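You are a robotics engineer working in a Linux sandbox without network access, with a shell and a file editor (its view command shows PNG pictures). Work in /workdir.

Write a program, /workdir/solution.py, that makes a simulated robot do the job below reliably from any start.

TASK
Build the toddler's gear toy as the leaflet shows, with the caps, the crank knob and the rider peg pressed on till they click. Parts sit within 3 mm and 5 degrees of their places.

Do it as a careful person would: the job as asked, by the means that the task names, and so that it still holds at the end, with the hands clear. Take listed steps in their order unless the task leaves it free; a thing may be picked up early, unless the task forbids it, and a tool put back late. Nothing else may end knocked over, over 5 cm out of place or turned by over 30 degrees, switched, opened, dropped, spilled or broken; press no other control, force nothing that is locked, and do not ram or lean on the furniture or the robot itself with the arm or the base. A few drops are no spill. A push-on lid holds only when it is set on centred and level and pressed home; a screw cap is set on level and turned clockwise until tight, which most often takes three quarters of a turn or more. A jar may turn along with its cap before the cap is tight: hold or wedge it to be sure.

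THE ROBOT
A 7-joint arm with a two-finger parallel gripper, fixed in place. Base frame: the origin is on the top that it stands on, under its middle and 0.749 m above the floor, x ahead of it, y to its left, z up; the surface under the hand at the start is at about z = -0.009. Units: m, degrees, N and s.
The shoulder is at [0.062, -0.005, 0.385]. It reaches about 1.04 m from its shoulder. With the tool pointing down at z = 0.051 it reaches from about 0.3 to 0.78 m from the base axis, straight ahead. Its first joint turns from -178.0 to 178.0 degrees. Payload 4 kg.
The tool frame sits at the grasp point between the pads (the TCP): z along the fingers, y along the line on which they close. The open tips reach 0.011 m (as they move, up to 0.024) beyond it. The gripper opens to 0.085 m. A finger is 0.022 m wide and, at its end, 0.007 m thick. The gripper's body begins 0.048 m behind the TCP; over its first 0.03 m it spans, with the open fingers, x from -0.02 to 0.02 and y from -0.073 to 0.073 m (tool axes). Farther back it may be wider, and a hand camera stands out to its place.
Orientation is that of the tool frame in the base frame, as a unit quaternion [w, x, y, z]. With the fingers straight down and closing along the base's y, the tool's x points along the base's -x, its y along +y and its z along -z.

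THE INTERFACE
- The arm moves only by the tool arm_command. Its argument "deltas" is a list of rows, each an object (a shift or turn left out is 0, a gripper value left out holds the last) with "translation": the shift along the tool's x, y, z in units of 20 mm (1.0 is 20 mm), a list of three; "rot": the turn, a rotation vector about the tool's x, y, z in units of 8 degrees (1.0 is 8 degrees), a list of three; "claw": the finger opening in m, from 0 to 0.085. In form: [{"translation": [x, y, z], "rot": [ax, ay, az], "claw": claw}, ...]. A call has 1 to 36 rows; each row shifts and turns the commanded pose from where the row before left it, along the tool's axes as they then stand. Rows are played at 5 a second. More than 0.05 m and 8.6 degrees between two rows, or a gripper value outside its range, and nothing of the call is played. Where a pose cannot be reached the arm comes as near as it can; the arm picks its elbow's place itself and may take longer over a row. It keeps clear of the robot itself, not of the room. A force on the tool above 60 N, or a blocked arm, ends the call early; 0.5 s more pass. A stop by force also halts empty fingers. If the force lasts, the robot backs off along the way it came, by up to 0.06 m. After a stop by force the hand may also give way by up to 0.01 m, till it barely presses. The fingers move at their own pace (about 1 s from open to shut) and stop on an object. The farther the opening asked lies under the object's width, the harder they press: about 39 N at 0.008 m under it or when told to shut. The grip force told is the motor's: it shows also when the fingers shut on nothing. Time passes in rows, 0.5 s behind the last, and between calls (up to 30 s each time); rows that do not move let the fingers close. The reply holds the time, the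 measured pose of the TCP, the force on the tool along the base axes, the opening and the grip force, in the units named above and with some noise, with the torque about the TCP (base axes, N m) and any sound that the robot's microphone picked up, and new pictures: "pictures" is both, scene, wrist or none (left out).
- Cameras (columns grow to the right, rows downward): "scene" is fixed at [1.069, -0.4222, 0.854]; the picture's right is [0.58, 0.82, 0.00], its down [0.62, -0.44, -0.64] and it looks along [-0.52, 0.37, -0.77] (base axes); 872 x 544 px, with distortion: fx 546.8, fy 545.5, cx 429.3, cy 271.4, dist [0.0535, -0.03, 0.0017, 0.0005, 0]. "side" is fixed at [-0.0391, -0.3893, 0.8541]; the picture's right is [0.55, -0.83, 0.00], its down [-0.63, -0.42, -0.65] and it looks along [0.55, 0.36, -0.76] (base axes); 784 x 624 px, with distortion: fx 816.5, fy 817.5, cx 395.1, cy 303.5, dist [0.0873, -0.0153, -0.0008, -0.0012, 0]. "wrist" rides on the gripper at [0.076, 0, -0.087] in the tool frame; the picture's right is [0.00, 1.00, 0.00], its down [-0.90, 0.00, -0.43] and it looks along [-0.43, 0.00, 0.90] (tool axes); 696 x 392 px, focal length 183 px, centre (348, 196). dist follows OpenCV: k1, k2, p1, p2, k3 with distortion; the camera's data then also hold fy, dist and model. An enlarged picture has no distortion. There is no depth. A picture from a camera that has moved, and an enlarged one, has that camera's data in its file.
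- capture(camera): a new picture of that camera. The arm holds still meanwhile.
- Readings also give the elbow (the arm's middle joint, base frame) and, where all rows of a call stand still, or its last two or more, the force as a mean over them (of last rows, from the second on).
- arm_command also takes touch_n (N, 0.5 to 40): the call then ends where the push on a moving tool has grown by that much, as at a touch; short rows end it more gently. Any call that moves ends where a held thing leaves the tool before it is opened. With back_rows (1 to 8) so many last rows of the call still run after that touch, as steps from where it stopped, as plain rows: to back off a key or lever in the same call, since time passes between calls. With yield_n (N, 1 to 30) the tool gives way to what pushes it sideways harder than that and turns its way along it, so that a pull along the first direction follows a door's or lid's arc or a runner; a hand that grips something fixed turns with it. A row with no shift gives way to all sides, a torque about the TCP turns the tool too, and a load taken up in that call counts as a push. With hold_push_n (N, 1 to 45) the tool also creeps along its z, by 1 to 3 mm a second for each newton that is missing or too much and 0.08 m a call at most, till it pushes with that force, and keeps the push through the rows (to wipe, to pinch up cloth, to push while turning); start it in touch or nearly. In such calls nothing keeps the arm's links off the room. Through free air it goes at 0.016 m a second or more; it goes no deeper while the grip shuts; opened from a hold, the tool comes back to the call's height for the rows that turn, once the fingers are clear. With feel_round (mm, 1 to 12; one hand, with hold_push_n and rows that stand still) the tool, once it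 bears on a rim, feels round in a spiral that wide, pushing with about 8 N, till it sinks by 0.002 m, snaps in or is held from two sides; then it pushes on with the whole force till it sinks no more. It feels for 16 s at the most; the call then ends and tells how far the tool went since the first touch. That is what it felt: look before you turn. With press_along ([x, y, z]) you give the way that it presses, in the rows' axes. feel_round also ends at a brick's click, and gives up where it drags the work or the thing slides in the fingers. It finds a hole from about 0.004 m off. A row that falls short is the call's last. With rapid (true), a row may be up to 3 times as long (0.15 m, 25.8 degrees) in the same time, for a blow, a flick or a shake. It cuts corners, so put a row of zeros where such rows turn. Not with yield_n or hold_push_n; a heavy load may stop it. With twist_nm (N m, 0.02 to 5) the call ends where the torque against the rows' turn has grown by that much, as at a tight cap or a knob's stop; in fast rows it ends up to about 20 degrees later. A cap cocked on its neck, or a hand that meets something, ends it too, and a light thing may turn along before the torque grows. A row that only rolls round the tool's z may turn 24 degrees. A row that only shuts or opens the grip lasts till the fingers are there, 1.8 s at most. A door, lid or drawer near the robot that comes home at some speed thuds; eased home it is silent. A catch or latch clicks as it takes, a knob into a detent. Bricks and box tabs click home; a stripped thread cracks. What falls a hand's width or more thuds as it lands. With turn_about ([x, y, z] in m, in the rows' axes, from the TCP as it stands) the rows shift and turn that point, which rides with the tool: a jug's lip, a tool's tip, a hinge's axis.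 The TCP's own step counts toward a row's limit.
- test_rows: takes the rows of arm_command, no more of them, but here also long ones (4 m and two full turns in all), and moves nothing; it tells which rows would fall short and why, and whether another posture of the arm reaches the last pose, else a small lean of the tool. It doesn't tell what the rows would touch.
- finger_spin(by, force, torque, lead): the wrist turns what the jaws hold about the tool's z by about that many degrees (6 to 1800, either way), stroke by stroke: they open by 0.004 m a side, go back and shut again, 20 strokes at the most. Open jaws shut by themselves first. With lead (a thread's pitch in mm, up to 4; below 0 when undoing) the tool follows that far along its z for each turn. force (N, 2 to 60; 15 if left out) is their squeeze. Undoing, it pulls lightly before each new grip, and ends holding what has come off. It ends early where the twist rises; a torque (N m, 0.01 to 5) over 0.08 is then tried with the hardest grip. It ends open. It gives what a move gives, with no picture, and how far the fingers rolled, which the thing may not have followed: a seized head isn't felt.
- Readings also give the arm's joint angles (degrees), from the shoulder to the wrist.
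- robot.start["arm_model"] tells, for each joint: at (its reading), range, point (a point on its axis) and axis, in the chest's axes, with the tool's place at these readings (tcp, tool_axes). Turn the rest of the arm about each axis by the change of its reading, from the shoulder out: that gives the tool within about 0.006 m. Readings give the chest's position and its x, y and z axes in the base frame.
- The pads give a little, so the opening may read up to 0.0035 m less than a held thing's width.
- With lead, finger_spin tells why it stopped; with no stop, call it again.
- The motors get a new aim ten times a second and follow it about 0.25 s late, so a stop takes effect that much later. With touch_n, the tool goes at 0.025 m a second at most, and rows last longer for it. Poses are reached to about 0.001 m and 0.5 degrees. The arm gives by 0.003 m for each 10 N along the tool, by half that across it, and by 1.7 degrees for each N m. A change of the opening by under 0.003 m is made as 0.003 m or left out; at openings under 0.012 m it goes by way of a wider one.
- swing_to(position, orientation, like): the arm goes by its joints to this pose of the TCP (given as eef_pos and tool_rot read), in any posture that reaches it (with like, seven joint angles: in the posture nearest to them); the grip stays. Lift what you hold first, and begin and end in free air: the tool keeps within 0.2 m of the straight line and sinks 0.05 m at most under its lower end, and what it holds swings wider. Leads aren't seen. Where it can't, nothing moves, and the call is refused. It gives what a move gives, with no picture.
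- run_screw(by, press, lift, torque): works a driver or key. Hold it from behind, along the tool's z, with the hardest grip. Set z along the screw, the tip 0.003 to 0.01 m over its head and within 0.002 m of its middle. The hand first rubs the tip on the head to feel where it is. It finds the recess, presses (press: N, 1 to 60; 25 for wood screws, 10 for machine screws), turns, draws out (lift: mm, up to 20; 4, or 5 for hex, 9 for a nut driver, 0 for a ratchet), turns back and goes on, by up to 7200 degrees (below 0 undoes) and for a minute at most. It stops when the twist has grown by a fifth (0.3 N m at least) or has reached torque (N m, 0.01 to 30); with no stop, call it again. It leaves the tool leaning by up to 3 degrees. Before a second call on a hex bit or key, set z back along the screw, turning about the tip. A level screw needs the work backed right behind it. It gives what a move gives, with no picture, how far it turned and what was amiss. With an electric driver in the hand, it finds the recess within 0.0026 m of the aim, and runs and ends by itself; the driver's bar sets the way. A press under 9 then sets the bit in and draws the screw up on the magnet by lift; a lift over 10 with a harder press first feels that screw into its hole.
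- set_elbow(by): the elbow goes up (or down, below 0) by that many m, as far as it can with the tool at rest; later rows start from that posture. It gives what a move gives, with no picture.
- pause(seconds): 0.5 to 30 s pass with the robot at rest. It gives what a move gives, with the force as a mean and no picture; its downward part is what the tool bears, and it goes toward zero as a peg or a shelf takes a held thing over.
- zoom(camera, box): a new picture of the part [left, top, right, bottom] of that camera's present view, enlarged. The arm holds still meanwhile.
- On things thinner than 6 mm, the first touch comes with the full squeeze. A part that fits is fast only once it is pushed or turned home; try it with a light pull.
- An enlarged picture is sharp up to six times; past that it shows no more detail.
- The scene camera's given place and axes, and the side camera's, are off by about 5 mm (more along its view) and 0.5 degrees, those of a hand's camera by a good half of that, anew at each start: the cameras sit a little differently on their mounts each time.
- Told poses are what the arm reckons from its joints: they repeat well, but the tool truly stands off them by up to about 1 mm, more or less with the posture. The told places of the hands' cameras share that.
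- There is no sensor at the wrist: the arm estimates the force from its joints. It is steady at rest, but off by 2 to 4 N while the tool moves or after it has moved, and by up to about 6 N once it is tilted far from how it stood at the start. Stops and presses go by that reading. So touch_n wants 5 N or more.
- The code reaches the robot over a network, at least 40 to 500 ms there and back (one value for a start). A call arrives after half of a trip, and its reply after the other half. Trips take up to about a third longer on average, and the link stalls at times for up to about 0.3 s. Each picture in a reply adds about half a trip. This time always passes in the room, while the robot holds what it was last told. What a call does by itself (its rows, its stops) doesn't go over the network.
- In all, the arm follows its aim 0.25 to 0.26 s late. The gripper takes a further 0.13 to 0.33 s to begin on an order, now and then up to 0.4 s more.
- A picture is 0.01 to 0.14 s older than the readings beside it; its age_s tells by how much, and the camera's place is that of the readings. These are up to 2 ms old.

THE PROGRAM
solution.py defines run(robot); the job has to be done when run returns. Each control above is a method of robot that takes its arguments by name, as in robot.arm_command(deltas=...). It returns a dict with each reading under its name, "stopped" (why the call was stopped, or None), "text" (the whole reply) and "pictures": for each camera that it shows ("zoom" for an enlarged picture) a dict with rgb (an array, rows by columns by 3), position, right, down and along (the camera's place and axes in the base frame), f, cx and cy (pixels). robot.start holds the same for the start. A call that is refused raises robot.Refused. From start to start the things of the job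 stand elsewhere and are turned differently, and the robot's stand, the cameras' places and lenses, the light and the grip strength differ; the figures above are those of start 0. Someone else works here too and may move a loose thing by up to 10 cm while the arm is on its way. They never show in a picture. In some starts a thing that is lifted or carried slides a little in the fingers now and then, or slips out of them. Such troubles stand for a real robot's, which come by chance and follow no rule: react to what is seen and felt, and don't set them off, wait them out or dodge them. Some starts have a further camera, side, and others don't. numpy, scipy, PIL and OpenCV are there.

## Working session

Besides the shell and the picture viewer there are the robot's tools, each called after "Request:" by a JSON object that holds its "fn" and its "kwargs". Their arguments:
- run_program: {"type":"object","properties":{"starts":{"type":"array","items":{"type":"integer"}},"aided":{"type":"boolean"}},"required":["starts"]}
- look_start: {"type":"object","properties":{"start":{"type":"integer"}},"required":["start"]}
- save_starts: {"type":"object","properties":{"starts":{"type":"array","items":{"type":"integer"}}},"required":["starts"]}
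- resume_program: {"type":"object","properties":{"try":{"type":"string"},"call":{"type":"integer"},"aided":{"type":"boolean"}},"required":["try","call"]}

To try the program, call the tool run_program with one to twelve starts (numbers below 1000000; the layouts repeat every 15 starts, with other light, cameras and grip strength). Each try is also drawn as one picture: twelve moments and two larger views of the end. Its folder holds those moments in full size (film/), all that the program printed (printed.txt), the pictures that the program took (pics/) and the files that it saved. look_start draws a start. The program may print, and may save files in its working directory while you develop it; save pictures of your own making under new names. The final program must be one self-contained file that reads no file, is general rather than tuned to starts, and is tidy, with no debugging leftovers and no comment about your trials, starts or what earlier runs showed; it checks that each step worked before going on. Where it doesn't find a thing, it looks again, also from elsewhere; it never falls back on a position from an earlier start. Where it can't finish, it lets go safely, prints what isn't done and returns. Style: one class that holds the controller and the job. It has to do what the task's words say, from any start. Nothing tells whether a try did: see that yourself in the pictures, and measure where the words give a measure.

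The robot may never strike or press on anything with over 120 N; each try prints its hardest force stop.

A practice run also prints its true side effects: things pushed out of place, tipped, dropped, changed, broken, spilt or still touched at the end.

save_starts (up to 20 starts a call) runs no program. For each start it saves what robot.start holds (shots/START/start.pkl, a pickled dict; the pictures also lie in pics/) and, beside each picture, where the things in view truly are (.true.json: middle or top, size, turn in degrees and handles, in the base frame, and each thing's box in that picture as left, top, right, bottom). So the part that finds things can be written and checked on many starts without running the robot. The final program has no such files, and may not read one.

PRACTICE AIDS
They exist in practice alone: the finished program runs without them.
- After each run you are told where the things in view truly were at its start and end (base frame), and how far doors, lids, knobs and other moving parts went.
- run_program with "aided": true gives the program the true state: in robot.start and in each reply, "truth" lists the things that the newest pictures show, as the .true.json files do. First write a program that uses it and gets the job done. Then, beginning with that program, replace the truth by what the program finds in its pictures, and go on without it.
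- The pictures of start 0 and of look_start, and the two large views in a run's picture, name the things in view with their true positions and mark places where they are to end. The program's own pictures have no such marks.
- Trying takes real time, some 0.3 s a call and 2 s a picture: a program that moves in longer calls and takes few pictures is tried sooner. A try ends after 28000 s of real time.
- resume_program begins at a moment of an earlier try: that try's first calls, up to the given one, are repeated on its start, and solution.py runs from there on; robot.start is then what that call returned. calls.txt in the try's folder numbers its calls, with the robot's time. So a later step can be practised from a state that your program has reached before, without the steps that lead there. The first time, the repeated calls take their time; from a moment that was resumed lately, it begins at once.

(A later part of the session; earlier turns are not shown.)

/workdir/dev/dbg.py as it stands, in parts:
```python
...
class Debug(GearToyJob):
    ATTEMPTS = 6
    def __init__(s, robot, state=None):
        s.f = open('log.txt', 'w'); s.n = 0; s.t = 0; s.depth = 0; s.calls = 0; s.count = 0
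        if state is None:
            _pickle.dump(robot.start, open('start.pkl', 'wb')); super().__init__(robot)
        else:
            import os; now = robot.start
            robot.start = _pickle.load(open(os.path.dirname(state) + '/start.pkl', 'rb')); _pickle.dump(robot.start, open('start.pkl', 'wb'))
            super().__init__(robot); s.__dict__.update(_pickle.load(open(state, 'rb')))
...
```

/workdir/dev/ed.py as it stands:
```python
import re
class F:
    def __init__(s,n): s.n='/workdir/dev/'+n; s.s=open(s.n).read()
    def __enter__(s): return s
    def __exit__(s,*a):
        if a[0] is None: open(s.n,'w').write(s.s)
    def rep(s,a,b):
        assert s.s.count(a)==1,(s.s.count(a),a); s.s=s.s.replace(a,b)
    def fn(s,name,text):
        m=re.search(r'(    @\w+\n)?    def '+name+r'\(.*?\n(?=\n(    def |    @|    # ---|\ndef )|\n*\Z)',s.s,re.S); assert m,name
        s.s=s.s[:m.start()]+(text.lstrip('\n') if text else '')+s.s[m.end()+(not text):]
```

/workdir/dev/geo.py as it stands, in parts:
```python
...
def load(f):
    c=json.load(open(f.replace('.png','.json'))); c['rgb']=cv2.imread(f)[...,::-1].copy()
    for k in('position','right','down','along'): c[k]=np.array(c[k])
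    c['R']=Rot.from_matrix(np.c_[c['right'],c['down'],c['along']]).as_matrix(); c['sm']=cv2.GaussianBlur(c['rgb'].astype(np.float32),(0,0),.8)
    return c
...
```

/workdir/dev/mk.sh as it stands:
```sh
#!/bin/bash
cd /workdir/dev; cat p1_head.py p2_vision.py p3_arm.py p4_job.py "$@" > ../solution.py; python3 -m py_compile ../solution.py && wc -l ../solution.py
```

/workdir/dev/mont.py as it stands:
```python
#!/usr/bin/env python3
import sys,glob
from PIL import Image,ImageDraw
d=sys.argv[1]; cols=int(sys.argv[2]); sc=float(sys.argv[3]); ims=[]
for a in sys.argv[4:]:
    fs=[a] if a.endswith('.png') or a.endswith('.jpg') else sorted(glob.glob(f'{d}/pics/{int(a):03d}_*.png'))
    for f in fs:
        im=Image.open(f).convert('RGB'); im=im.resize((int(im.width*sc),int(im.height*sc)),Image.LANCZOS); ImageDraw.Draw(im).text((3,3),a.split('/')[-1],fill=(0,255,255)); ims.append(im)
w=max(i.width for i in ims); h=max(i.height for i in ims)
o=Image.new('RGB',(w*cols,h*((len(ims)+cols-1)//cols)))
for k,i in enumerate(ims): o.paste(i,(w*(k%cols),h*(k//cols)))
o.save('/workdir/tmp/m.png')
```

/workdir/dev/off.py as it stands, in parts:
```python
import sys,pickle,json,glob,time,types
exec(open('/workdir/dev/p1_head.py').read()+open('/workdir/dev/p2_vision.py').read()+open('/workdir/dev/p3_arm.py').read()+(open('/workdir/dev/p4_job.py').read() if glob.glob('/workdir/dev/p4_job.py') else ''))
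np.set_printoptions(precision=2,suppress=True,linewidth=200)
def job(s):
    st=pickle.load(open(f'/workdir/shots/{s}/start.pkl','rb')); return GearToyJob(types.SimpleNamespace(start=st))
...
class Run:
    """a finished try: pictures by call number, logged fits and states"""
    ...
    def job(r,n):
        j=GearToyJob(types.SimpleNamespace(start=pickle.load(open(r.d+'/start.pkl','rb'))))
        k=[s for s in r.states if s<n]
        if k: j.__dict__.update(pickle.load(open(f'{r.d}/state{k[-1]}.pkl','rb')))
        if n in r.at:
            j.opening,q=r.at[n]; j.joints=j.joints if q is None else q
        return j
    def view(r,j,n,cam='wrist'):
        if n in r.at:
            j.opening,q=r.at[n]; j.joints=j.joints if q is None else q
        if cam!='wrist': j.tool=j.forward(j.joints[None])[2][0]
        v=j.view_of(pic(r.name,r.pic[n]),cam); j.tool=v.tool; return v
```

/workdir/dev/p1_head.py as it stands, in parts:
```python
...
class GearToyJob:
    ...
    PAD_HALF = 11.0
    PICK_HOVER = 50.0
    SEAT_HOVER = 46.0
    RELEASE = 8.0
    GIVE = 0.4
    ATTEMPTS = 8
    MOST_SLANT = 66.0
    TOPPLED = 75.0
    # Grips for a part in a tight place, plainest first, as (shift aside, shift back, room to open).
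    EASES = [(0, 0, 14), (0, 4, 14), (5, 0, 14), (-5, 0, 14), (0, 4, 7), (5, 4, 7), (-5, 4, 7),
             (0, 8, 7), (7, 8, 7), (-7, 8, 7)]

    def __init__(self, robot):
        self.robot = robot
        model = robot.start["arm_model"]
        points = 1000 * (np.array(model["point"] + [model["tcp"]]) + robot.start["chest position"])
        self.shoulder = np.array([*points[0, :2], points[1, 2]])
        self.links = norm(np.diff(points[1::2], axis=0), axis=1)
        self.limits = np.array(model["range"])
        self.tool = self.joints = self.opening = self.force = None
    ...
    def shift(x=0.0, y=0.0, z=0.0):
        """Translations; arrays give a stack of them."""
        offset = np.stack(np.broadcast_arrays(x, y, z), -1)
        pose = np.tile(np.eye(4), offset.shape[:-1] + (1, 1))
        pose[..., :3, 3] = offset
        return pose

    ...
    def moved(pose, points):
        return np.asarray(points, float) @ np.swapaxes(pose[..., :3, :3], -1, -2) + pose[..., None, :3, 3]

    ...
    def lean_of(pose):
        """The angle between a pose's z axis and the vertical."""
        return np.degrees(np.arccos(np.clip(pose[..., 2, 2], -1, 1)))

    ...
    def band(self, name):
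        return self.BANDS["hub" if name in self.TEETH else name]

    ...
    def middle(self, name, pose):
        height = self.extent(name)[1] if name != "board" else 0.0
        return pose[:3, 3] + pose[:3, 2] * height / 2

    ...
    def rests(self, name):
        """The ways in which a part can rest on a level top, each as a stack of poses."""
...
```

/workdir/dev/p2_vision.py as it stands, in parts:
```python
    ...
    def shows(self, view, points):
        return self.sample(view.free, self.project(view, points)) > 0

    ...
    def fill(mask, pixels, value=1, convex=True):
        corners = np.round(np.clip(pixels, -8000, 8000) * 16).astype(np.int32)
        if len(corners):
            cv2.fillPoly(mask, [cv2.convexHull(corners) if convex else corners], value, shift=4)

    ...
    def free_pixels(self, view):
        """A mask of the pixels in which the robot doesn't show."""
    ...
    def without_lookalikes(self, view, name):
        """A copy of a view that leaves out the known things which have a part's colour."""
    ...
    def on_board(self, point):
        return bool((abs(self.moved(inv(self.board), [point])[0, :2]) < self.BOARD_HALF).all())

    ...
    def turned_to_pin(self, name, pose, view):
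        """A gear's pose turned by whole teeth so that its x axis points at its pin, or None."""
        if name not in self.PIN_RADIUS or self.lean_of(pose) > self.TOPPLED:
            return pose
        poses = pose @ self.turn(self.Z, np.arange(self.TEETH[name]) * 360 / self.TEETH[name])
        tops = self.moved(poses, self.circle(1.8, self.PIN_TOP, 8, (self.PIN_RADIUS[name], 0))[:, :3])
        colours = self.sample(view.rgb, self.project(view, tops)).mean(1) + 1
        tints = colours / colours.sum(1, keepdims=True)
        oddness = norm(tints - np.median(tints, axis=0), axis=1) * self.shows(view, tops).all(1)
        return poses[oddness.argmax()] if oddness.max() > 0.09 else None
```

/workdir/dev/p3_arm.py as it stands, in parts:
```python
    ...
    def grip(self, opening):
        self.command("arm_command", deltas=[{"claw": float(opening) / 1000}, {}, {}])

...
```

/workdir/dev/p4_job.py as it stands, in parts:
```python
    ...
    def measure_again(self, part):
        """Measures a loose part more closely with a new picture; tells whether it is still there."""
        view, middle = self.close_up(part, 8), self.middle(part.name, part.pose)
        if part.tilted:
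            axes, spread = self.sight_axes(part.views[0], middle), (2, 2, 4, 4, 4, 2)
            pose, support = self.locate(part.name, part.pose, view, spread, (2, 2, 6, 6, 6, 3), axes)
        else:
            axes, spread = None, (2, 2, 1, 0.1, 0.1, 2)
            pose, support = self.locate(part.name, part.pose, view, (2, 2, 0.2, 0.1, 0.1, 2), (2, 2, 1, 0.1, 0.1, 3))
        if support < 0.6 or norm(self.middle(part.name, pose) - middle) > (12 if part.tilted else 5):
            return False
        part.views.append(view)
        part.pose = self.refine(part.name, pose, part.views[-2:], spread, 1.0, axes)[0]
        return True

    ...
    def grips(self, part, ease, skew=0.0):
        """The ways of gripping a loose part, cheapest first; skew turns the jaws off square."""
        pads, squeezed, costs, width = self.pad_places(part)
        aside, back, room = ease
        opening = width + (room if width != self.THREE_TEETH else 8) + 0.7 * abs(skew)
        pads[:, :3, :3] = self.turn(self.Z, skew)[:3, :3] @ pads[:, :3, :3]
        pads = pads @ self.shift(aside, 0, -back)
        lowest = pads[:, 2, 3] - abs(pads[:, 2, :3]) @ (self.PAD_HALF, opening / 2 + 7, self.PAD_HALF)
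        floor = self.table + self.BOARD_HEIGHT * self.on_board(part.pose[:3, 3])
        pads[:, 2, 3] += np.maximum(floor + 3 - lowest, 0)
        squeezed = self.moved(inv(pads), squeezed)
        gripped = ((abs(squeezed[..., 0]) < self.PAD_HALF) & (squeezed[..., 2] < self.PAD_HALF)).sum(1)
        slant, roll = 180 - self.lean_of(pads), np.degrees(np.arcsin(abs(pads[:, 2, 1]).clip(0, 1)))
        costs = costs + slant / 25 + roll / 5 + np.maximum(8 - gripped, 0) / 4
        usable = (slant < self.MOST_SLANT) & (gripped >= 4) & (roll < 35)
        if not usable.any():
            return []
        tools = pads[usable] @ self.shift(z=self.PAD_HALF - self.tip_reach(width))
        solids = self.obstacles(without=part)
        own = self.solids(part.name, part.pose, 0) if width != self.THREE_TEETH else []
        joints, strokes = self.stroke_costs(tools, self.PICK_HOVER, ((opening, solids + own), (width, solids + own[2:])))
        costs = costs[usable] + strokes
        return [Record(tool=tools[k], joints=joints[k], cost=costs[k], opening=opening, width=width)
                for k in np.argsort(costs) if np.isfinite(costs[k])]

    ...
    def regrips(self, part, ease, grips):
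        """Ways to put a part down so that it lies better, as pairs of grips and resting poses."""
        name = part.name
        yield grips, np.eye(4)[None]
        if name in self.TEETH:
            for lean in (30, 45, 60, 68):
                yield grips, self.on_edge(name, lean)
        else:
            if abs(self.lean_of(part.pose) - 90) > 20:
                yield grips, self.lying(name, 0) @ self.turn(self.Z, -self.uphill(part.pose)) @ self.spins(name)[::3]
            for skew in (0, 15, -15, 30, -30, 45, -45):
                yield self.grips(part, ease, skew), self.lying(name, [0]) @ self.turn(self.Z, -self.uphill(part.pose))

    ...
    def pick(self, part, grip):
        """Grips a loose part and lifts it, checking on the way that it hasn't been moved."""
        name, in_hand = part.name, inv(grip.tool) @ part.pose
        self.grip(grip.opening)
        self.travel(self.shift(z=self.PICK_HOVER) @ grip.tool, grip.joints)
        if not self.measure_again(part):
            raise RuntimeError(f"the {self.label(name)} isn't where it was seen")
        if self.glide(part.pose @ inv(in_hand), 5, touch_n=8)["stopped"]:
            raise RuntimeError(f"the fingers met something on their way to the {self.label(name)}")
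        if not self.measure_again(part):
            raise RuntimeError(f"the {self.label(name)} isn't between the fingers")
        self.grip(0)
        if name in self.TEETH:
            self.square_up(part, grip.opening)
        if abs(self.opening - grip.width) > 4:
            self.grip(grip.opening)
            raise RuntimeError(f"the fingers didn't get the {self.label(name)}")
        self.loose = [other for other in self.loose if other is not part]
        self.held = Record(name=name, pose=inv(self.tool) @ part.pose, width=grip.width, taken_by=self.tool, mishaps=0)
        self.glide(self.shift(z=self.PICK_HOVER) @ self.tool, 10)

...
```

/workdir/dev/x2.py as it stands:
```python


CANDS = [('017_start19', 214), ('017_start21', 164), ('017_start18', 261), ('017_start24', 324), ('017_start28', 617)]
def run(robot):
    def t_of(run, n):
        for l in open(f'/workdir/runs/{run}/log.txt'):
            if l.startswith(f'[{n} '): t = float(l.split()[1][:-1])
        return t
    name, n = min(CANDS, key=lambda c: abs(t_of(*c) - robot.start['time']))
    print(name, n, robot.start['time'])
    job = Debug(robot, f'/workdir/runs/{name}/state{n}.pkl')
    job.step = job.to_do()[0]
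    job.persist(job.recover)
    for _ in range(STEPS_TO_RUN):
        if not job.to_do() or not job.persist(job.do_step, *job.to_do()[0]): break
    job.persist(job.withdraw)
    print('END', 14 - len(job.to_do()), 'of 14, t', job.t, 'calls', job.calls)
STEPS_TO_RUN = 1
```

View /workdir/tmp/m.png

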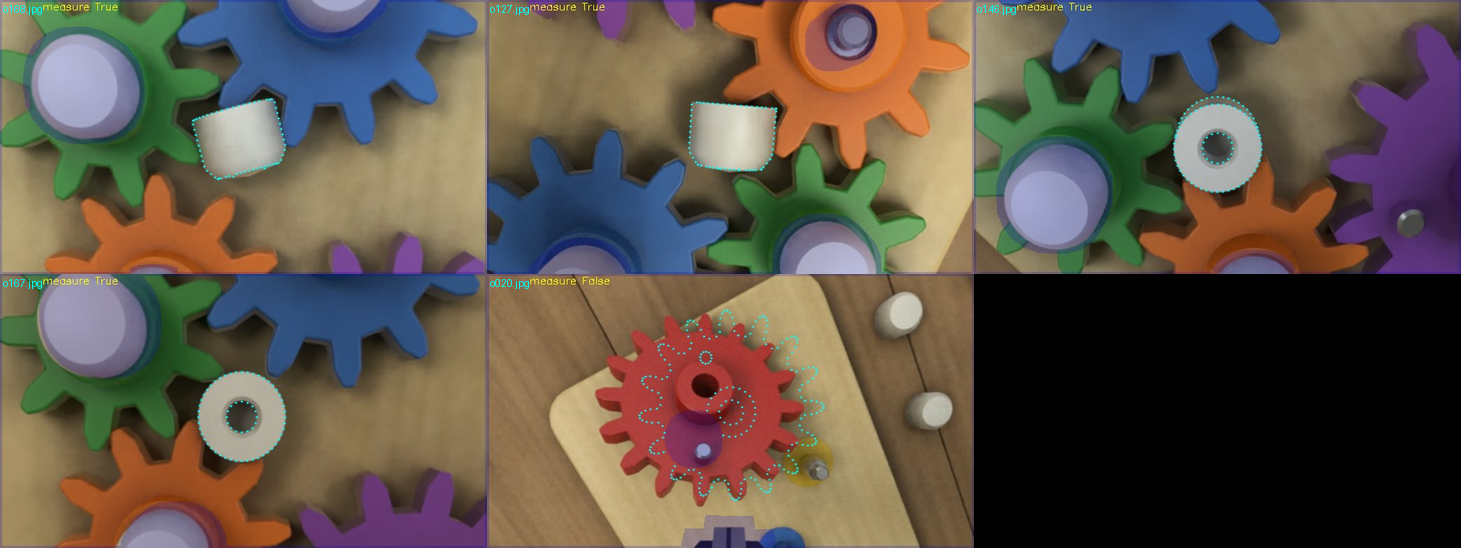

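```bash
cd /workdir/runs; for a in "16 72 74" "16 286 288" "16 427 429" "16 506 508" "16 604 606" "20 493 495" "17 545 565" "20 578 612"; do set -- $a; echo == $a; ../dev/sh 029_start$1 $2 $3 135 | grep -v "notice"; done
```

```text
== 16 72 74
[72 133] o020 pick/measure_again yellow sup 0.85 [604.6 511.84 -1.24] yaw 24.2 lean 0.2 d [-0.53 -0.33 -1.46] [0.16 -0.06 0.02] WIDE
[72 133] o021 pick/measure_again yellow sup 0.82 [605.04 512.19 -0.16] yaw 24.2 lean 0.2 d [0.44 0.35 1.08] [0.02 -0.02 -0.02] 
[73 137] pick/glide [604. 510.6 39.8] sl 8 F [1.8 2.82 0.48] o 42.5 
[74 137] o022 pick/measure_again yellow sup 0.06 [604.31 511.77 -0.15] yaw 24.0 lean 0.2 d [-0.74 -0.42 0.01] [-0. 0. -0.13] WIDE
[74 137] !!!!! the yellow gear isn't between the fingers
== 16 286 288
[288 499] o080 pick/measure_again cap sup 0.00 [567.69 109.14 0.32] yaw -0.1 lean 0.0 d [0. 0. 0.] [0. 0. 0.] 
[288 499] !!!!! the cap isn't where it was seen
== 16 427 429
[429 730] o112 pick/measure_again cap sup 0.00 [567.68 109.06 0.32] yaw -0.1 lean 0.0 d [0. 0. 0.] [0. 0. 0.] 
[429 730] !!!!! the cap isn't where it was seen
== 16 506 508
[508 849] o130 pick/measure_again cap sup 0.00 [567.73 108.97 0.32] yaw -0.1 lean 0.0 d [0. 0. 0.] [0. 0. 0.] 
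[508 849] !!!!! the cap isn't where it was seen
== 16 604 606
[604 1010] o154 pick/measure_again cap sup 0.83 [372.16 424.99 11.68] yaw 150.2 lean 90.0 d [0.8 -0.44 -0.14] [-0.01 -0.01 0.12] 
[604 1010] o155 pick/measure_again cap sup 0.72 [371.98 425.08 11.5] yaw 150.2 lean 90.0 d [-0.18 0.09 -0.18] [-0. -0.01 0.04] 
[605 1014] pick/glide [394.1 412.6 28.9] sl 30 F [2.68 0.68 2.31] o 37.2 
[606 1014] o156 pick/measure_again cap sup 0.57 [371.8 425.04 11.38] yaw 150.1 lean 89.9 d [-0.18 -0.04 -0.11] [-0.02 -0.03 -0.07] WIDE
[606 1014] !!!!! the cap isn't between the fingers
== 20 493 495
[493 765] o119 pick/measure_again cap sup 0.68 [486.61 50. 15.78] yaw -142.8 lean 126.7 d [0.07 1.13 -0.13] [-0. -0.04 -0.01] WIDE
[493 765] o120 pick/measure_again cap sup 0.68 [486.35 49.89 16.17] yaw -143.0 lean 126.7 d [-0.26 -0.11 0.4] [0.18 0.1 0.07] 
[494 768] pick/glide [489.3 59.6 36.1] sl 27 F [2.15 -0.07 0.78] o 36.8 
[495 768] o121 pick/measure_again cap sup 0.51 [486.43 50.09 15.77] yaw -142.6 lean 128.0 d [0.08 0.2 -0.4] [-1.4 0.82 -0.32] WIDE
[495 768] !!!!! the cap isn't between the fingers
== 17 545 565
[546 851] o133 pick/measure_again cap sup 0.99 [469.13 199.8 28.75] yaw 76.9 lean 90.0 d [0.2 0.15 -0.] [-0.02 0. 0.01] 
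[546 851] o134 pick/measure_again cap sup 0.97 [468.98 199.61 28.35] yaw 76.9 lean 90.0 d [-0.15 -0.19 -0.39] [-0. 0. -0.05] 
[547 855] pick/glide [476.8 211.5 50.9] sl 23 F [-0.54 -1.93 -1.85] o 36.8 
[548 855] o135 pick/measure_again cap sup 0.90 [469.09 199.63 28.51] yaw 76.9 lean 90.0 d [0.12 0.02 0.15] [-0.01 0. 0.] 
[548 855] o136 pick/measure_again cap sup 0.95 [469.16 199.74 28.67] yaw 76.9 lean 90.1 d [0.06 0.11 0.17] [-0.03 0.01 0.05] 
[549 857] pick/grip [476.8 211.7 51.7] sl 22 F [-1.15 -1.68 1.06] o 21.2 
[550 859] pick/glide [476.8 211.7 101.4] sl 22 F [-1.12 -2.58 -1.31] o 21.2 
[553 862] o137 hover_over/measure_held cap sup 0.12 [515.46 32.48 53.34] yaw 68.9 lean 90.3 d [-0.01 0.12 0.04] [-0.08 0.05 0.14] WIDE
[553 862] !!!!! the cap sits oddly in the fingers
[554 865] persist/recover/glide [526.4 41.6 116.4] sl 22 F [-1.71 -1.58 -1.37] o 21.2 
[555 865] ===== cap orange
[555 865] !!!!! the cap can't be put there as it is held
[559 872] put_aside/set_down/glide [519.7 40.4 57.8] sl 22 F [-1.23 -0.31 -0.46] o 21.2 
[560 875] put_aside/set_down/glide [519.4 40. 31.1] sl 22 F [-0.8 0.2 0.3] o 21.2 TOUCH 12: the force on the tool changed by as much 
[561 876] set_down/release/grip [519.4 39.9 31.1] sl 22 F [-0.7 0.04 0.16] o 30.0 
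[562 878] set_down/release/glide [520.4 40.3 77.] sl 22 F [-2.21 -0.44 -1.43] o 30.0 
[565 883] o138 recover/is_seated cap sup 0.32 [389.97 215.27 30.75] yaw -121.9 lean 2.8 d [-1.39 -1.23 -12.48] [0.3 2.82 3.25] WIDE
[565 883] ===== cap orange
== 20 578 612
[579 904] o139 pick/measure_again cap sup 0.70 [486.78 49.8 15.64] yaw -120.0 lean 126.7 d [0.05 1. -0.47] [-0.02 -0. -0.01] WIDE
[579 904] o140 pick/measure_again cap sup 0.70 [486.47 49.71 16.19] yaw -120.1 lean 126.8 d [-0.31 -0.09 0.55] [0.01 0.08 0.01] 
[580 907] pick/glide [490.2 61.8 35.7] sl 26 F [1.3 0.28 0.75] o 36.8 
[581 907] o141 pick/measure_again cap sup 0.69 [486.74 50.04 15.41] yaw -120.0 lean 126.7 d [0.27 0.32 -0.78] [-0.05 -0.09 -0.03] WIDE
[581 907] o142 pick/measure_again cap sup 0.68 [487.11 50.05 15.01] yaw -119.9 lean 126.6 d [0.37 0.01 -0.39] [-0.04 -0.14 -0.03] 
[582 910] pick/grip [490.3 61.8 35.8] sl 26 F [0.99 -0.29 0.56] o 21.6 
[583 911] pick/glide [489.5 61.4 86.1] sl 26 F [1.26 -0.77 -2.17] o 21.6 
[589 920] o143 hover_over/measure_held cap sup 0.33 [402.05 229.73 56.16] yaw 177.5 lean 89.2 d [2.04 -1.97 -0.19] [0.83 2.04 -0.32] WI
[589 920] !!!!! the cap sits oddly in the fingers
[590 923] persist/recover/glide [408. 224.2 118.8] sl 39 F [-0.34 -0.51 -1.6] o 21.6 
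[591 923] ===== cap orange
[591 923] !!!!! the cap can't be put there as it is held
[595 932] put_aside/set_down/glide [600.2 59.7 60.8] sl 27 F [0.25 -0.87 0.72] o 21.6 
[596 935] put_aside/set_down/glide [600.5 59.4 36.6] sl 27 F [0.4 -0.5 -0.7] o 21.6 TOUCH 11: the force on the tool changed by as much 
[597 937] set_down/release/grip [600.5 59.5 36.5] sl 27 F [0.42 -0.51 -0.62] o 30.0 
[598 939] set_down/release/glide [599.5 60.1 82.2] sl 27 F [0.38 -1.46 -0.49] o 30.0 
[601 943] o144 recover/is_seated cap sup 0.25 [547.41 -153.06 46.3] yaw -34.3 lean 0.4 d [0.04 0.06 -0.55] [0.3 -0.26 0.01] WIDE
[601 943] ===== cap orange
[605 948] colour cap 0.92
[609 957] o145 MEASURED True cap [608.25 74.94 16.11] yaw -143.2 lean 127.1 tilted 0.25@180 0.30@0 0.21@90 0.30@90 0.36@180 0.38@180 0.
[609 957] choose cap [608.25 74.94 16.11] yaw -143.2 lean 127.1 tool [597.71 73.15 30.03] yaw 9.6 lean 172.9 cost 0.9 stage lean 90 0.9
[610 959] pick/grip [606.2 74.1 126.4] sl 20 F [-0.01 -1.31 -0.82] o 37.2 
```

```bash
cd /workdir/runs; python3 ../dev/mont.py . 3 0.7 029_start16/o022.jpg 029_start16/o080.jpg 029_start16/o156.jpg 029_start20/o121.jpg 029_start17/o137.jpg 029_start20/o143.jpg;  ../dev/lg 029_start20 610 680 150 | grep -v "notice" | grep -E "MEAS|choose|held|set_down|thud|!!!|pick/grip"; ../dev/lg 029_start16 280 288 170 | grep -E "choose|travel"
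```

```text
[610 959] fit_part/pick/grip [606.2 74.1 126.4] sl 20 F [-0.01 -1.31 -0.82] o 37.2 g 0.1 
[616 969] fit_part/pick/grip [597.9 72.8 30.6] sl 7 F [0.52 -1.08 1.81] o 22.7 g 45.2 
[623 979] o150 hover_over/measure_held cap sup 0.80 [396.74 287.29 56.95] yaw 29.2 lean 90.2 d [1.07 0.26 0.17] [0.13 -0.11 -0.41] 
[624 981] fit_part/set_down/glide [395.4 287.9 40.5] sl 30 F [1.52 -1.9 1.42] o 22.7 g 44.9 
[625 983] fit_part/set_down/glide [395.1 287.5 28.4] sl 30 F [0.89 -1.15 4.4] o 22.7 g 45.1 
[626 985] set_down/release/grip [395.1 287.7 27.8] sl 30 F [0.96 -1.32 1.2] o 30.8 g 0.0 
[627 987] set_down/release/glide [395.3 287.6 73.6] sl 30 F [2.11 -0.16 -1.72] o 30.8 g 0.0 
[632 992] o151 MEASURED True cap [399.37 290.34 10.82] yaw 120.2 lean 90.0 0.98@90 0.73@90 0.26@0 0.27@180
[632 992] choose cap [399.37 290.34 10.82] yaw 120.2 lean 90.0 tool [411.63 269.26 28.38] yaw -59.8 lean 150.0 cost 2.6 stage lean 0 0.1s
[633 994] fit_part/pick/grip [362.5 241.7 113.] sl 10 F [-0.32 -0.71 -0.31] o 36.8 g 0.1 
[643 1015] fit_part/pick/grip [412.9 269.1 27.] sl 30 F [0.41 -0.8 1.67] o 22.0 g 44.3 
[647 1025] travel/swing/swing [399.3 452.6 176.4] sl 55 F [0.7 -0.1 -0.9] o 0.0 g 36.1 [68 49 -8 121 122 54 150] the held thing left the tool; the com
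[647 1025] !!!!! the cap slipped out of the fingers
[649 1029] travel/swing/swing [395.9 291.9 137.7] sl 31 F [1.6 -0.7 0.2] o 0.0 g 36.4 [59 44 -4 113 60 40 81] ['heard: thud']
[662 1047] o157 MEASURED True cap [476.72 147.97 16.83] yaw -0.1 lean 180.0 0.81@180 0.21@0 0.15@90 0.19@90
[662 1047] choose cap [476.72 147.97 16.83] yaw -0.1 lean 180.0 tool [462.42 155.28 26.87] yaw -27.1 lean 135.0 cost 3.0 stage lean 90 0.8s
[663 1050] fit_part/pick/grip [430.4 122.6 112.8] sl 10 F [1.11 -0.88 -1.35] o 36.8 g 0.0 
[670 1061] fit_part/pick/grip [460.9 155.7 25.6] sl 45 F [2.33 -0.91 1.22] o 21.2 g 45.1 
[677 1075] o162 hover_over/measure_held cap sup 0.60 [420.34 167.43 55.19] yaw 174.0 lean 93.4 d [0.02 -0.88 -1.47] [3.52 0.89 0.36] WIDE
[678 1078] fit_part/set_down/glide [419.5 180.5 40.7] sl 48 F [2.9 -1.02 1.38] o 21.2 g 44.8 
[679 1080] fit_part/set_down/glide [419.9 180.3 27.4] sl 48 F [0.93 -0.83 2.15] o 21.2 g 45.2 
[680 1081] set_down/release/grip [419.9 180.4 27.5] sl 48 F [0.88 -0.83 2.27] o 29.3 g 0.0 
[281 491] travel/swing/swing [514.9 95.9 114.6] sl 10 F [2.7 2.9 1.6] o 34.0 g 0.1 [12 41 1 114 -3 16 7] 
[282 492] look_at/travel/travel [514.9 95.9 114.5] sl 10 F [2.76 2.85 1.64] o 34.0 g 0.1 
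[284 492] choose cap [567.69 109.14 0.32] yaw -0.1 lean 0.0 tool [567.69 109.14 27.06] yaw 20.3 lean 180.0 cost 0.3 direct 1.9s
[286 498] travel/swing/swing [567.4 109. 76.6] sl 0 F [2. 2.6 1.7] o 37.2 g 0.0 [13 52 1 92 -1 36 9] 
[287 499] pick/travel/travel [567.2 109. 76.7] sl 0 F [1.94 2.6 1.77] o 37.2 g 0.0 
```

View /workdir/tmp/m.png

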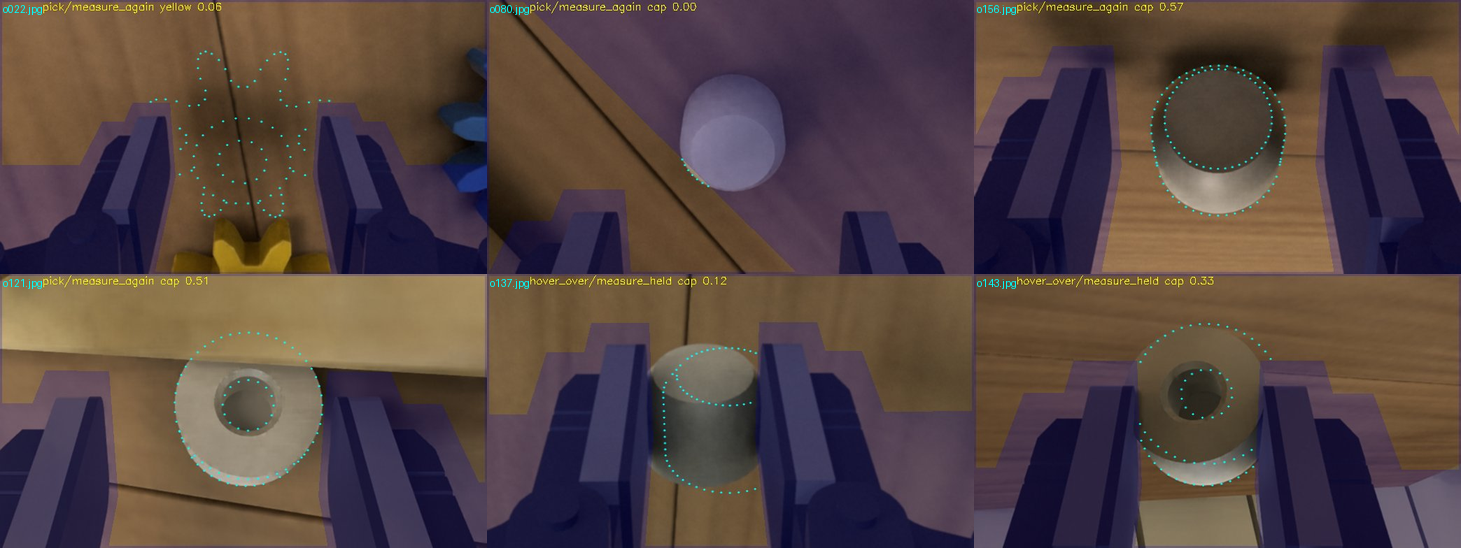

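```bash
cd /workdir/runs; grep -h "ready" 029_start*/log.txt | grep leaflet | sed -E 's/ +/ /g' | cut -c1-200; ../dev/lg 029_start20 680 816 150 | grep -v "notice" | grep -E "MEAS|choose|held|thud|!!!|pick/grip.* o 2"; ls ../shots | tr '\n' ' '; python3 - <<'E'
import json
d=json.load(open('/workdir/shots/16/pics/000_side.true.json')); print([t for t in (d if isinstance(d,list) else d['things']) if 'leaf' in str(t)])
E
```

```text
[15 30] ready [492.93 267.42 21.8 ] yaw -126.5 lean 0.0 mount [ 0.22 -0.73 -0.01] leaflet [769.24 82.68 0.27] yaw -121.5 lean 0.0
[14 28] ready [464.53 263.08 17.24] yaw -125.3 lean 0.0 mount [-2.19 -0.47 -5.74] leaflet [724.05 -3.8 -4.31] yaw -126.3 lean 0.0
[14 28] ready [499.79 -80.5 20.81] yaw -34.3 lean 0.1 mount [-0.48 -1.37 5.56] leaflet [720.4 199.94 -0.53] yaw -38.0 lean 0.1
[14 31] ready [427.75 244.26 12.46] yaw -124.0 lean 0.0 mount [-1.42 0.24 -2.57] leaflet [750.08 60.45 -9.02] yaw -126.4 lean 0.0
[18 36] ready [ 234.57 -226.23 15.62] yaw -88.8 lean 0.1 mount [-1.78 3.27 2.82] leaflet [ 587.96 -194.74 -6.28] yaw -85.1 lean 0.1
[14 32] ready [496.69 200.89 19.15] yaw -6.9 lean 0.0 mount [-2.32 -0.04 -4.89] leaflet [600.85 560.95 -2.47] yaw -1.3 lean 0.0
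[17 36] ready [ 401.22 -118. 16.71] yaw -168.0 lean 0.0 mount [-0.72 2.06 -3.58] leaflet [ 461.9 -481.32 -4.73] yaw -167.0 lean 0.0
[15 29] ready [337.9 382.27 13.58] yaw -94.0 lean 0.0 mount [-1.3 1.33 4.1 ] leaflet [691.34 361.82 -7.87] yaw -97.0 lean 0.0
[14 31] ready [565.8 138.96 13.34] yaw -138.1 lean 0.0 mount [-0.12 1.99 -0.31] leaflet [ 799.36 -124.39 -8.27] yaw -136.4 lean 0.0
[686 1088] o163 MEASURED True cap [419.35 169.3 10.81] yaw 89.1 lean 90.0 0.97@90 0.67@90 0.28@0 0.21@180
[686 1088] choose cap [419.35 169.3 10.81] yaw 89.1 lean 90.0 tool [418.97 144.91 28.37] yaw -90.9 lean 150.0 cost 2.7 stage lean 0 0.2s
[694 1102] fit_part/pick/grip [418.8 145.1 27.2] sl 30 F [0.75 -0.61 0.52] o 22.0 g 45.4 
[701 1116] o168 hover_over/measure_held cap sup 1.00 [339.91 159.92 45.48] yaw 120.3 lean 0.3 d [0.04 -0.26 0.04] [-0.07 0.23 0.09] 
[702 1119] fit_part/set_down/glide [332.4 174.7 36.9] sl 59 F [2.3 -0.7 1.4] o 0.0 g 34.9 stopped in row 8: the held thing left the tool; the commande
[702 1119] !!!!! the cap slipped out of the fingers
[703 1120] persist/recover/glide [332.4 174.8 46.8] sl 59 F [2.3 -2. -3.] o 0.0 g 34.1 stopped in row 2: the held thing left the tool; the commande 
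[722 1152] o170 MEASURED True cap [335.79 158.77 -0.74] yaw 0.2 lean 0.0 1.00@0 0.33@180 0.32@90 0.38@90
[722 1152] choose cap [335.79 158.77 -0.74] yaw 0.2 lean 0.0 tool [336.68 160.17 27.27] yaw 57.4 lean 172.5 cost 1.1 direct 1.8s
[730 1170] fit_part/pick/grip [336.8 159. 27.6] sl 7 F [0.61 -0.91 0.72] o 22.7 g 44.7 
[735 1177] o175 hover_over/measure_held cap sup 0.97 [547.55 -153.19 93.09] yaw -109.1 lean 0.2 d [0.18 -0.05 -0.13] [-0.21 -0.1 -0.02] 
[762 1210] o179 MEASURED False cap [593.26 -198.05 32.31] yaw 30.0 lean 90.0 tilted 0.04@90 0.00@90 0.00@0 0.00@180 0.14@99 0.09@92 0.14@81 0.14@7 0.1
[766 1214] o180 MEASURED False cap [571.78 -208.79 32.31] yaw 50.0 lean 90.0 tilted 0.00@90 0.00@90 0.00@180 0.04@0 0.36@87 0.35@91 0.29@90 0.18@170 0
[776 1229] o181 MEASURED False cap [443.08 -113.95 32.31] yaw -90.0 lean 90.0 tilted 0.02@90 0.02@90 0.00@0 0.00@180 0.20@88 0.03@90 0.17@88 0.11@11 0
[784 1244] o182 MEASURED False cap [346. -60.91 32.31] yaw -30.0 lean 90.0 tilted 0.23@90 0.11@0 0.10@180 0.21@90 0.22@91 0.25@93 0.10@5 0.23@178 0.31
[816 1299] !!!!! the cap is nowhere to be seen
0 1 10 11 12 13 14 15 16 17 18 19 2 20 21 22 23 24 25 26 27 28 29 3 30 31 32 33 34 4 5 6 7 8 9 [{'name': 'leaflet', 'centre': [0.768, 0.088, 0.133], 'size': [0.42, 0.193, 0.265], 'yaw': -122.0, 'tilt': 0, 'foot_top_z': [0.0, 0.265], 'box': [198, 145, 390, 326]}]
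```

```bash
cd /workdir/dev; cat > /tmp/e.py <<'E'
import sys; sys.path.insert(0,'/workdir/dev')
from ed import F
with F('p1_head.py') as f:
    f.rep('''    # Grips for a part in a tight place, plainest first, as (shift aside, shift back, room to open).
    EASES = [(0, 0, 14), (0, 4, 14), (5, 0, 14), (-5, 0, 14), (0, 4, 7), (5, 4, 7), (-5, 4, 7),
             (0, 8, 7), (7, 8, 7), (-7, 8, 7)]
''','''    # Grips for a part in a tight place, plainest first, as (shift aside, shift back, room to open,
    # whether the tips stay above the gears that the part has sunk between).
    EASES = ([(aside, back, room, False) for back, room in ((0, 14), (4, 7), (8, 7)) for aside in (0, 5, -5)]
             + [(aside, 0, 7, True) for aside in (0, 7, -7)])
''')
with F('p2_vision.py') as f:
    f.rep("np.clip(pixels, -8000, 8000)","np.clip(pixels, -1e6, 1e6)")
    f.rep(" * self.shows(view, tops).all(1)","")
with F('p4_job.py') as f:
    f.rep("aside, back, room = ease","aside, back, room, shallow = ease")
    f.rep('''        floor = self.table + self.BOARD_HEIGHT * self.on_board(part.pose[:3, 3])
        pads[:, 2, 3] += np.maximum(floor + 3 - lowest, 0)
        squeezed = self.moved(inv(pads), squeezed)
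''','''        floor = self.table + self.BOARD_HEIGHT * self.on_board(part.pose[:3, 3])
        pads[:, 2, 3] += np.maximum(floor + (self.GEAR_FACE + 1.7 if shallow else 3) - lowest, 0)
        squeezed = self.moved(inv(pads), squeezed + (0, 0, 6 * shallow))
''')
    f.rep('''            if abs(self.lean_of(part.pose) - 90) > 20:
''','''            if name == "cap" and self.lean_of(part.pose) > 150 and self.on_board(part.pose[:3, 3]):
                yield grips, self.rests(name)[1]
            if abs(self.lean_of(part.pose) - 90) > 20:
''')
    f.rep('''        if support < 0.6 or norm(self.middle(part.name, pose) - middle) > (12 if part.tilted else 5):
            return False
''','''        strayed = norm(self.middle(part.name, pose) - middle)
        if support < (0.45 if strayed < 1.5 else 0.6) or strayed > (12 if part.tilted else 5):
            return False
''')
    f.rep('''        self.held = Record(name=name, pose=inv(self.tool) @ part.pose, width=grip.width, taken_by=self.tool, mishaps=0)
''','''        in_hand = inv(self.tool) @ part.pose
        centred = self.shift(y=-self.moved(in_hand, [(0, 0, np.mean(self.band(name)[1:]))])[0, 1]) @ in_hand
        self.held = Record(name=name, pose=centred, width=grip.width, taken_by=self.tool, mishaps=0)
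''')
E
python3 /tmp/e.py; cat > /tmp/t.py <<'E'
exec(open('/workdir/dev/off.py').read())
r=Run('029_start16'); j=r.job(288); v=r.view(j,288); t=time.time(); w=j.without_lookalikes(v,'cap'); print(v.free.mean(), w.free.mean(), time.time()-t); t=time.time(); j.free_pixels(v); print(time.time()-t)
E
python3 /tmp/t.py; cd ../runs; for s in 17 25 27 29 26; do grep -h "=====" 029_start$s/log.txt | tail -7 | tr '\n' ' '; echo; done
```

```text
0.8471770173586676 0.8471770173586676 0.003386974334716797
0.0020139217376708984
[565 883] ===== cap orange [633 985] ===== cap purple [686 1106] ===== cap purple [705 1145] ===== cap purple [716 1164] ===== cap purple [728 1186] ===== cap purple [739 1204] ===== cap purple 
[432 787] ===== cap green [489 899] ===== cap orange [510 952] ===== cap orange [520 975] ===== cap orange [530 999] ===== cap orange [542 1024] ===== cap orange [551 1045] ===== cap orange 
[497 802] ===== cap orange [536 857] ===== cap purple [580 995] ===== cap purple [595 1030] ===== cap purple [610 1063] ===== cap purple [625 1096] ===== cap purple [640 1130] ===== cap purple 
[523 994] ===== cap orange [562 1064] ===== cap purple [617 1253] ===== cap purple [671 1429] ===== cap purple [715 1557] ===== cap purple [730 1594] ===== cap purple [748 1637] ===== cap purple 
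[17 36] ===== red red [37 74] ===== red red [89 167] ===== red red [134 242] ===== red red [185 339] ===== red red [239 436] ===== red red 
```

```bash
cd /workdir/dev; sed -i "s/^CANDS = .*/CANDS = [('029_start17', 686), ('029_start25', 510), ('029_start27', 580), ('029_start29', 715), ('029_start26', 37)]/" x2.py; sed -i 's/ATTEMPTS = 6/ATTEMPTS = 4/' dbg.py; ./mk.sh dbg.py x2.py
```

```text
1770 ../solution.py
```

Request:
{"fn": "resume_program", "kwargs": {"try": "029_start17", "call": 686}}

```text
start 17: the program ran to its end; ended at 1354 s after 147 calls; force stops 0; side effects: none; picture: runs/030_start17/film.png
truly, at the start (base frame, m): gear board middle [0.464, 0.263, 0.024], turned -125.0 degrees; toy gear middle [0.501, 0.534, 0.008], turned 159.0 degrees; toy gear middle [0.714, 0.596, 0.008], turned 0.0 degrees; toy gear middle [0.614, 0.452, 0.008], turned 162.0 degrees; toy gear middle [0.327, 0.088, 0.008], turned -95.0 degrees; toy gear middle [0.264, 0.247, 0.008], turned 38.0 degrees; toy gear middle [0.352, -0.145, 0.008], turned -41.0 degrees; peg cap middle [0.694, 0.516, 0.005], turned 62.0 degrees; peg cap middle [0.637, 0.256, 0.005], turned -136.0 degrees; peg cap middle [0.497, 0.01, 0.005], turned 122.0 degrees; peg cap middle [0.535, 0.129, 0.005], turned -27.0 degrees; peg cap middle [0.592, 0.082, 0.005], turned 178.0 degrees; peg cap middle [0.715, 0.274, 0.005], turned 177.0 degrees; crank knob middle [0.697, 0.383, 0.007], turned -142.0 degrees; rider peg middle [0.154, -0.016, 0.008], turned -103.0 degrees
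truly, at the end (base frame, m): gear board middle [0.465, 0.263, 0.024], turned -125.0 degrees; toy gear middle [0.509, 0.349, 0.03], turned -130.0 degrees; toy gear middle [0.531, 0.279, 0.03], turned -108.0 degrees; toy gear middle [0.472, 0.264, 0.03], turned 110.0 degrees; toy gear middle [0.408, 0.271, 0.03], turned -106.0 degrees; toy gear middle [0.392, 0.216, 0.03], turned 24.0 degrees; toy gear middle [0.435, 0.158, 0.03], turned 132.0 degrees; peg cap middle [0.435, 0.158, 0.052], turned 85.0 degrees; peg cap middle [0.51, 0.349, 0.052], turned -122.0 degrees; peg cap middle [0.391, 0.217, 0.052], turned 100.0 degrees; peg cap middle [0.472, 0.264, 0.052], turned -1.0 degrees; peg cap middle [0.408, 0.272, 0.052], turned -157.0 degrees; peg cap middle [0.531, 0.279, 0.052], turned -173.0 degrees; crank knob middle [0.697, 0.383, 0.007], turned -142.0 degrees; rider peg middle [0.154, -0.016, 0.008], turned -103.0 degrees
029_start17 686 1106.1
706 Trouble: the fingers didn't get the cap.
723 Trouble: the fingers didn't get the cap.
743 Trouble: the fingers didn't get the cap.
END 12 of 14, t 1354.1 calls 833
```

Request:
{"fn": "resume_program", "kwargs": {"try": "029_start27", "call": 580}}

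```text
start 27: the program ran to its end; ended at 1231 s after 128 calls; force stops 0; side effects: none; picture: runs/031_start27/film.png
truly, at the start (base frame, m): gear board middle [0.338, 0.382, 0.02], turned -94.0 degrees; toy gear middle [0.338, 0.622, 0.004], turned 170.0 degrees; toy gear middle [0.244, 0.748, 0.004], turned 25.0 degrees; toy gear middle [0.493, 0.651, 0.004], turned 170.0 degrees; toy gear middle [0.195, -0.04, 0.004], turned -46.0 degrees; toy gear middle [0.356, -0.083, 0.004], turned 0.0 degrees; toy gear middle [0.45, 0.057, 0.004], turned 143.0 degrees; peg cap middle [0.16, 0.475, 0.0], turned -25.0 degrees; peg cap middle [0.491, 0.199, 0.0], turned -143.0 degrees; peg cap middle [0.49, 0.331, 0.0], turned -148.0 degrees; peg cap middle [0.508, 0.521, 0.0], turned 176.0 degrees; peg cap middle [0.212, 0.182, 0.0], turned -114.0 degrees; peg cap middle [0.504, 0.274, 0.0], turned 122.0 degrees; crank knob middle [0.45, 0.564, 0.003], turned 174.0 degrees; rider peg middle [0.335, 0.035, 0.004], turned 108.0 degrees
truly, at the end (base frame, m): gear board middle [0.338, 0.382, 0.02], turned -94.0 degrees; toy gear middle [0.331, 0.48, 0.026], turned -94.0 degrees; toy gear middle [0.385, 0.431, 0.026], turned 39.0 degrees; toy gear middle [0.344, 0.387, 0.026], turned 97.0 degrees; toy gear middle [0.285, 0.361, 0.026], turned -20.0 degrees; toy gear middle [0.299, 0.304, 0.026], turned 142.0 degrees; toy gear middle [0.368, 0.277, 0.026], turned 156.0 degrees; peg cap middle [0.386, 0.431, 0.048], turned -48.0 degrees; peg cap middle [0.367, 0.277, 0.048], turned -65.0 degrees; peg cap middle [0.344, 0.387, 0.048], turned -124.0 degrees; peg cap middle [0.299, 0.304, 0.048], turned 172.0 degrees; peg cap middle [0.331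, 0.48, 0.048], turned -163.0 degrees; peg cap middle [0.285, 0.361, 0.048], turned 150.0 degrees; crank knob middle [0.45, 0.564, 0.003], turned 174.0 degrees; rider peg middle [0.32, 0.03, 0.003], turned -172.0 degrees
029_start27 580 995.5
607 Trouble: the fingers didn't get the cap.
END 12 of 14, t 1231.0 calls 707
```

Request:
{"fn": "resume_program", "kwargs": {"try": "029_start26", "call": 37}}

```text
start 26: the program ran to its end; ended at 133 s after 35 calls; force stops 0; side effects: none; picture: runs/032_start26/film.png
truly, at the start (base frame, m): gear board middle [0.401, -0.118, 0.023], turned -168.0 degrees; toy gear middle [0.615, -0.005, 0.007], turned 109.0 degrees; toy gear middle [0.793, -0.086, 0.007], turned -91.0 degrees; toy gear middle [0.638, -0.233, 0.007], turned 19.0 degrees; toy gear middle [0.139, -0.213, 0.007], turned -172.0 degrees; toy gear middle [-0.06, -0.291, 0.007], turned -82.0 degrees; toy gear middle [0.127, -0.357, 0.007], turned -113.0 degrees; peg cap middle [0.471, -0.236, 0.004], turned -64.0 degrees; peg cap middle [0.425, -0.305, 0.004], turned -107.0 degrees; peg cap middle [0.781, -0.198, 0.004], turned -147.0 degrees; peg cap middle [0.327, -0.269, 0.004], turned 164.0 degrees; peg cap middle [0.532, -0.224, 0.004], turned 96.0 degrees; peg cap middle [0.554, -0.282, 0.004], turned -161.0 degrees; crank knob middle [0.632, -0.11, 0.006], turned 74.0 degrees; rider peg middle [0.174, -0.042, 0.007], turned 11.0 degrees; leaflet middle [0.46, -0.466, 0.128], turned -168.0 degrees
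truly, at the end (base frame, m): gear board middle [0.401, -0.118, 0.023], turned -168.0 degrees; toy gear middle [0.493, -0.086, 0.029], turned -168.0 degrees; toy gear middle [0.793, -0.086, 0.007], turned -91.0 degrees; toy gear middle [0.638, -0.233, 0.007], turned 19.0 degrees; toy gear middle [0.139, -0.213, 0.007], turned -172.0 degrees; toy gear middle [-0.06, -0.291, 0.007], turned -82.0 degrees; toy gear middle [0.127, -0.357, 0.007], turned -113.0 degrees; peg cap middle [0.471, -0.236, 0.004], turned -64.0 degrees; peg cap middle [0.425, -0.305, 0.004], turned -107.0 degrees; peg cap middle [0.781, -0.198, 0.004], turned -147.0 degrees; peg cap middle [0.327, -0.269, 0.004], turned 164.0 degrees; peg cap middle [0.532, -0.224, 0.004], turned 96.0 degrees; peg cap middle [0.554, -0.282, 0.004], turned -161.0 degrees; crank knob middle [0.632, -0.11, 0.006], turned 74.0 degrees; rider peg middle [0.174, -0.042, 0.007], turned 11.0 degrees
029_start26 37 74.6
END 1 of 14, t 132.7 calls 72
```

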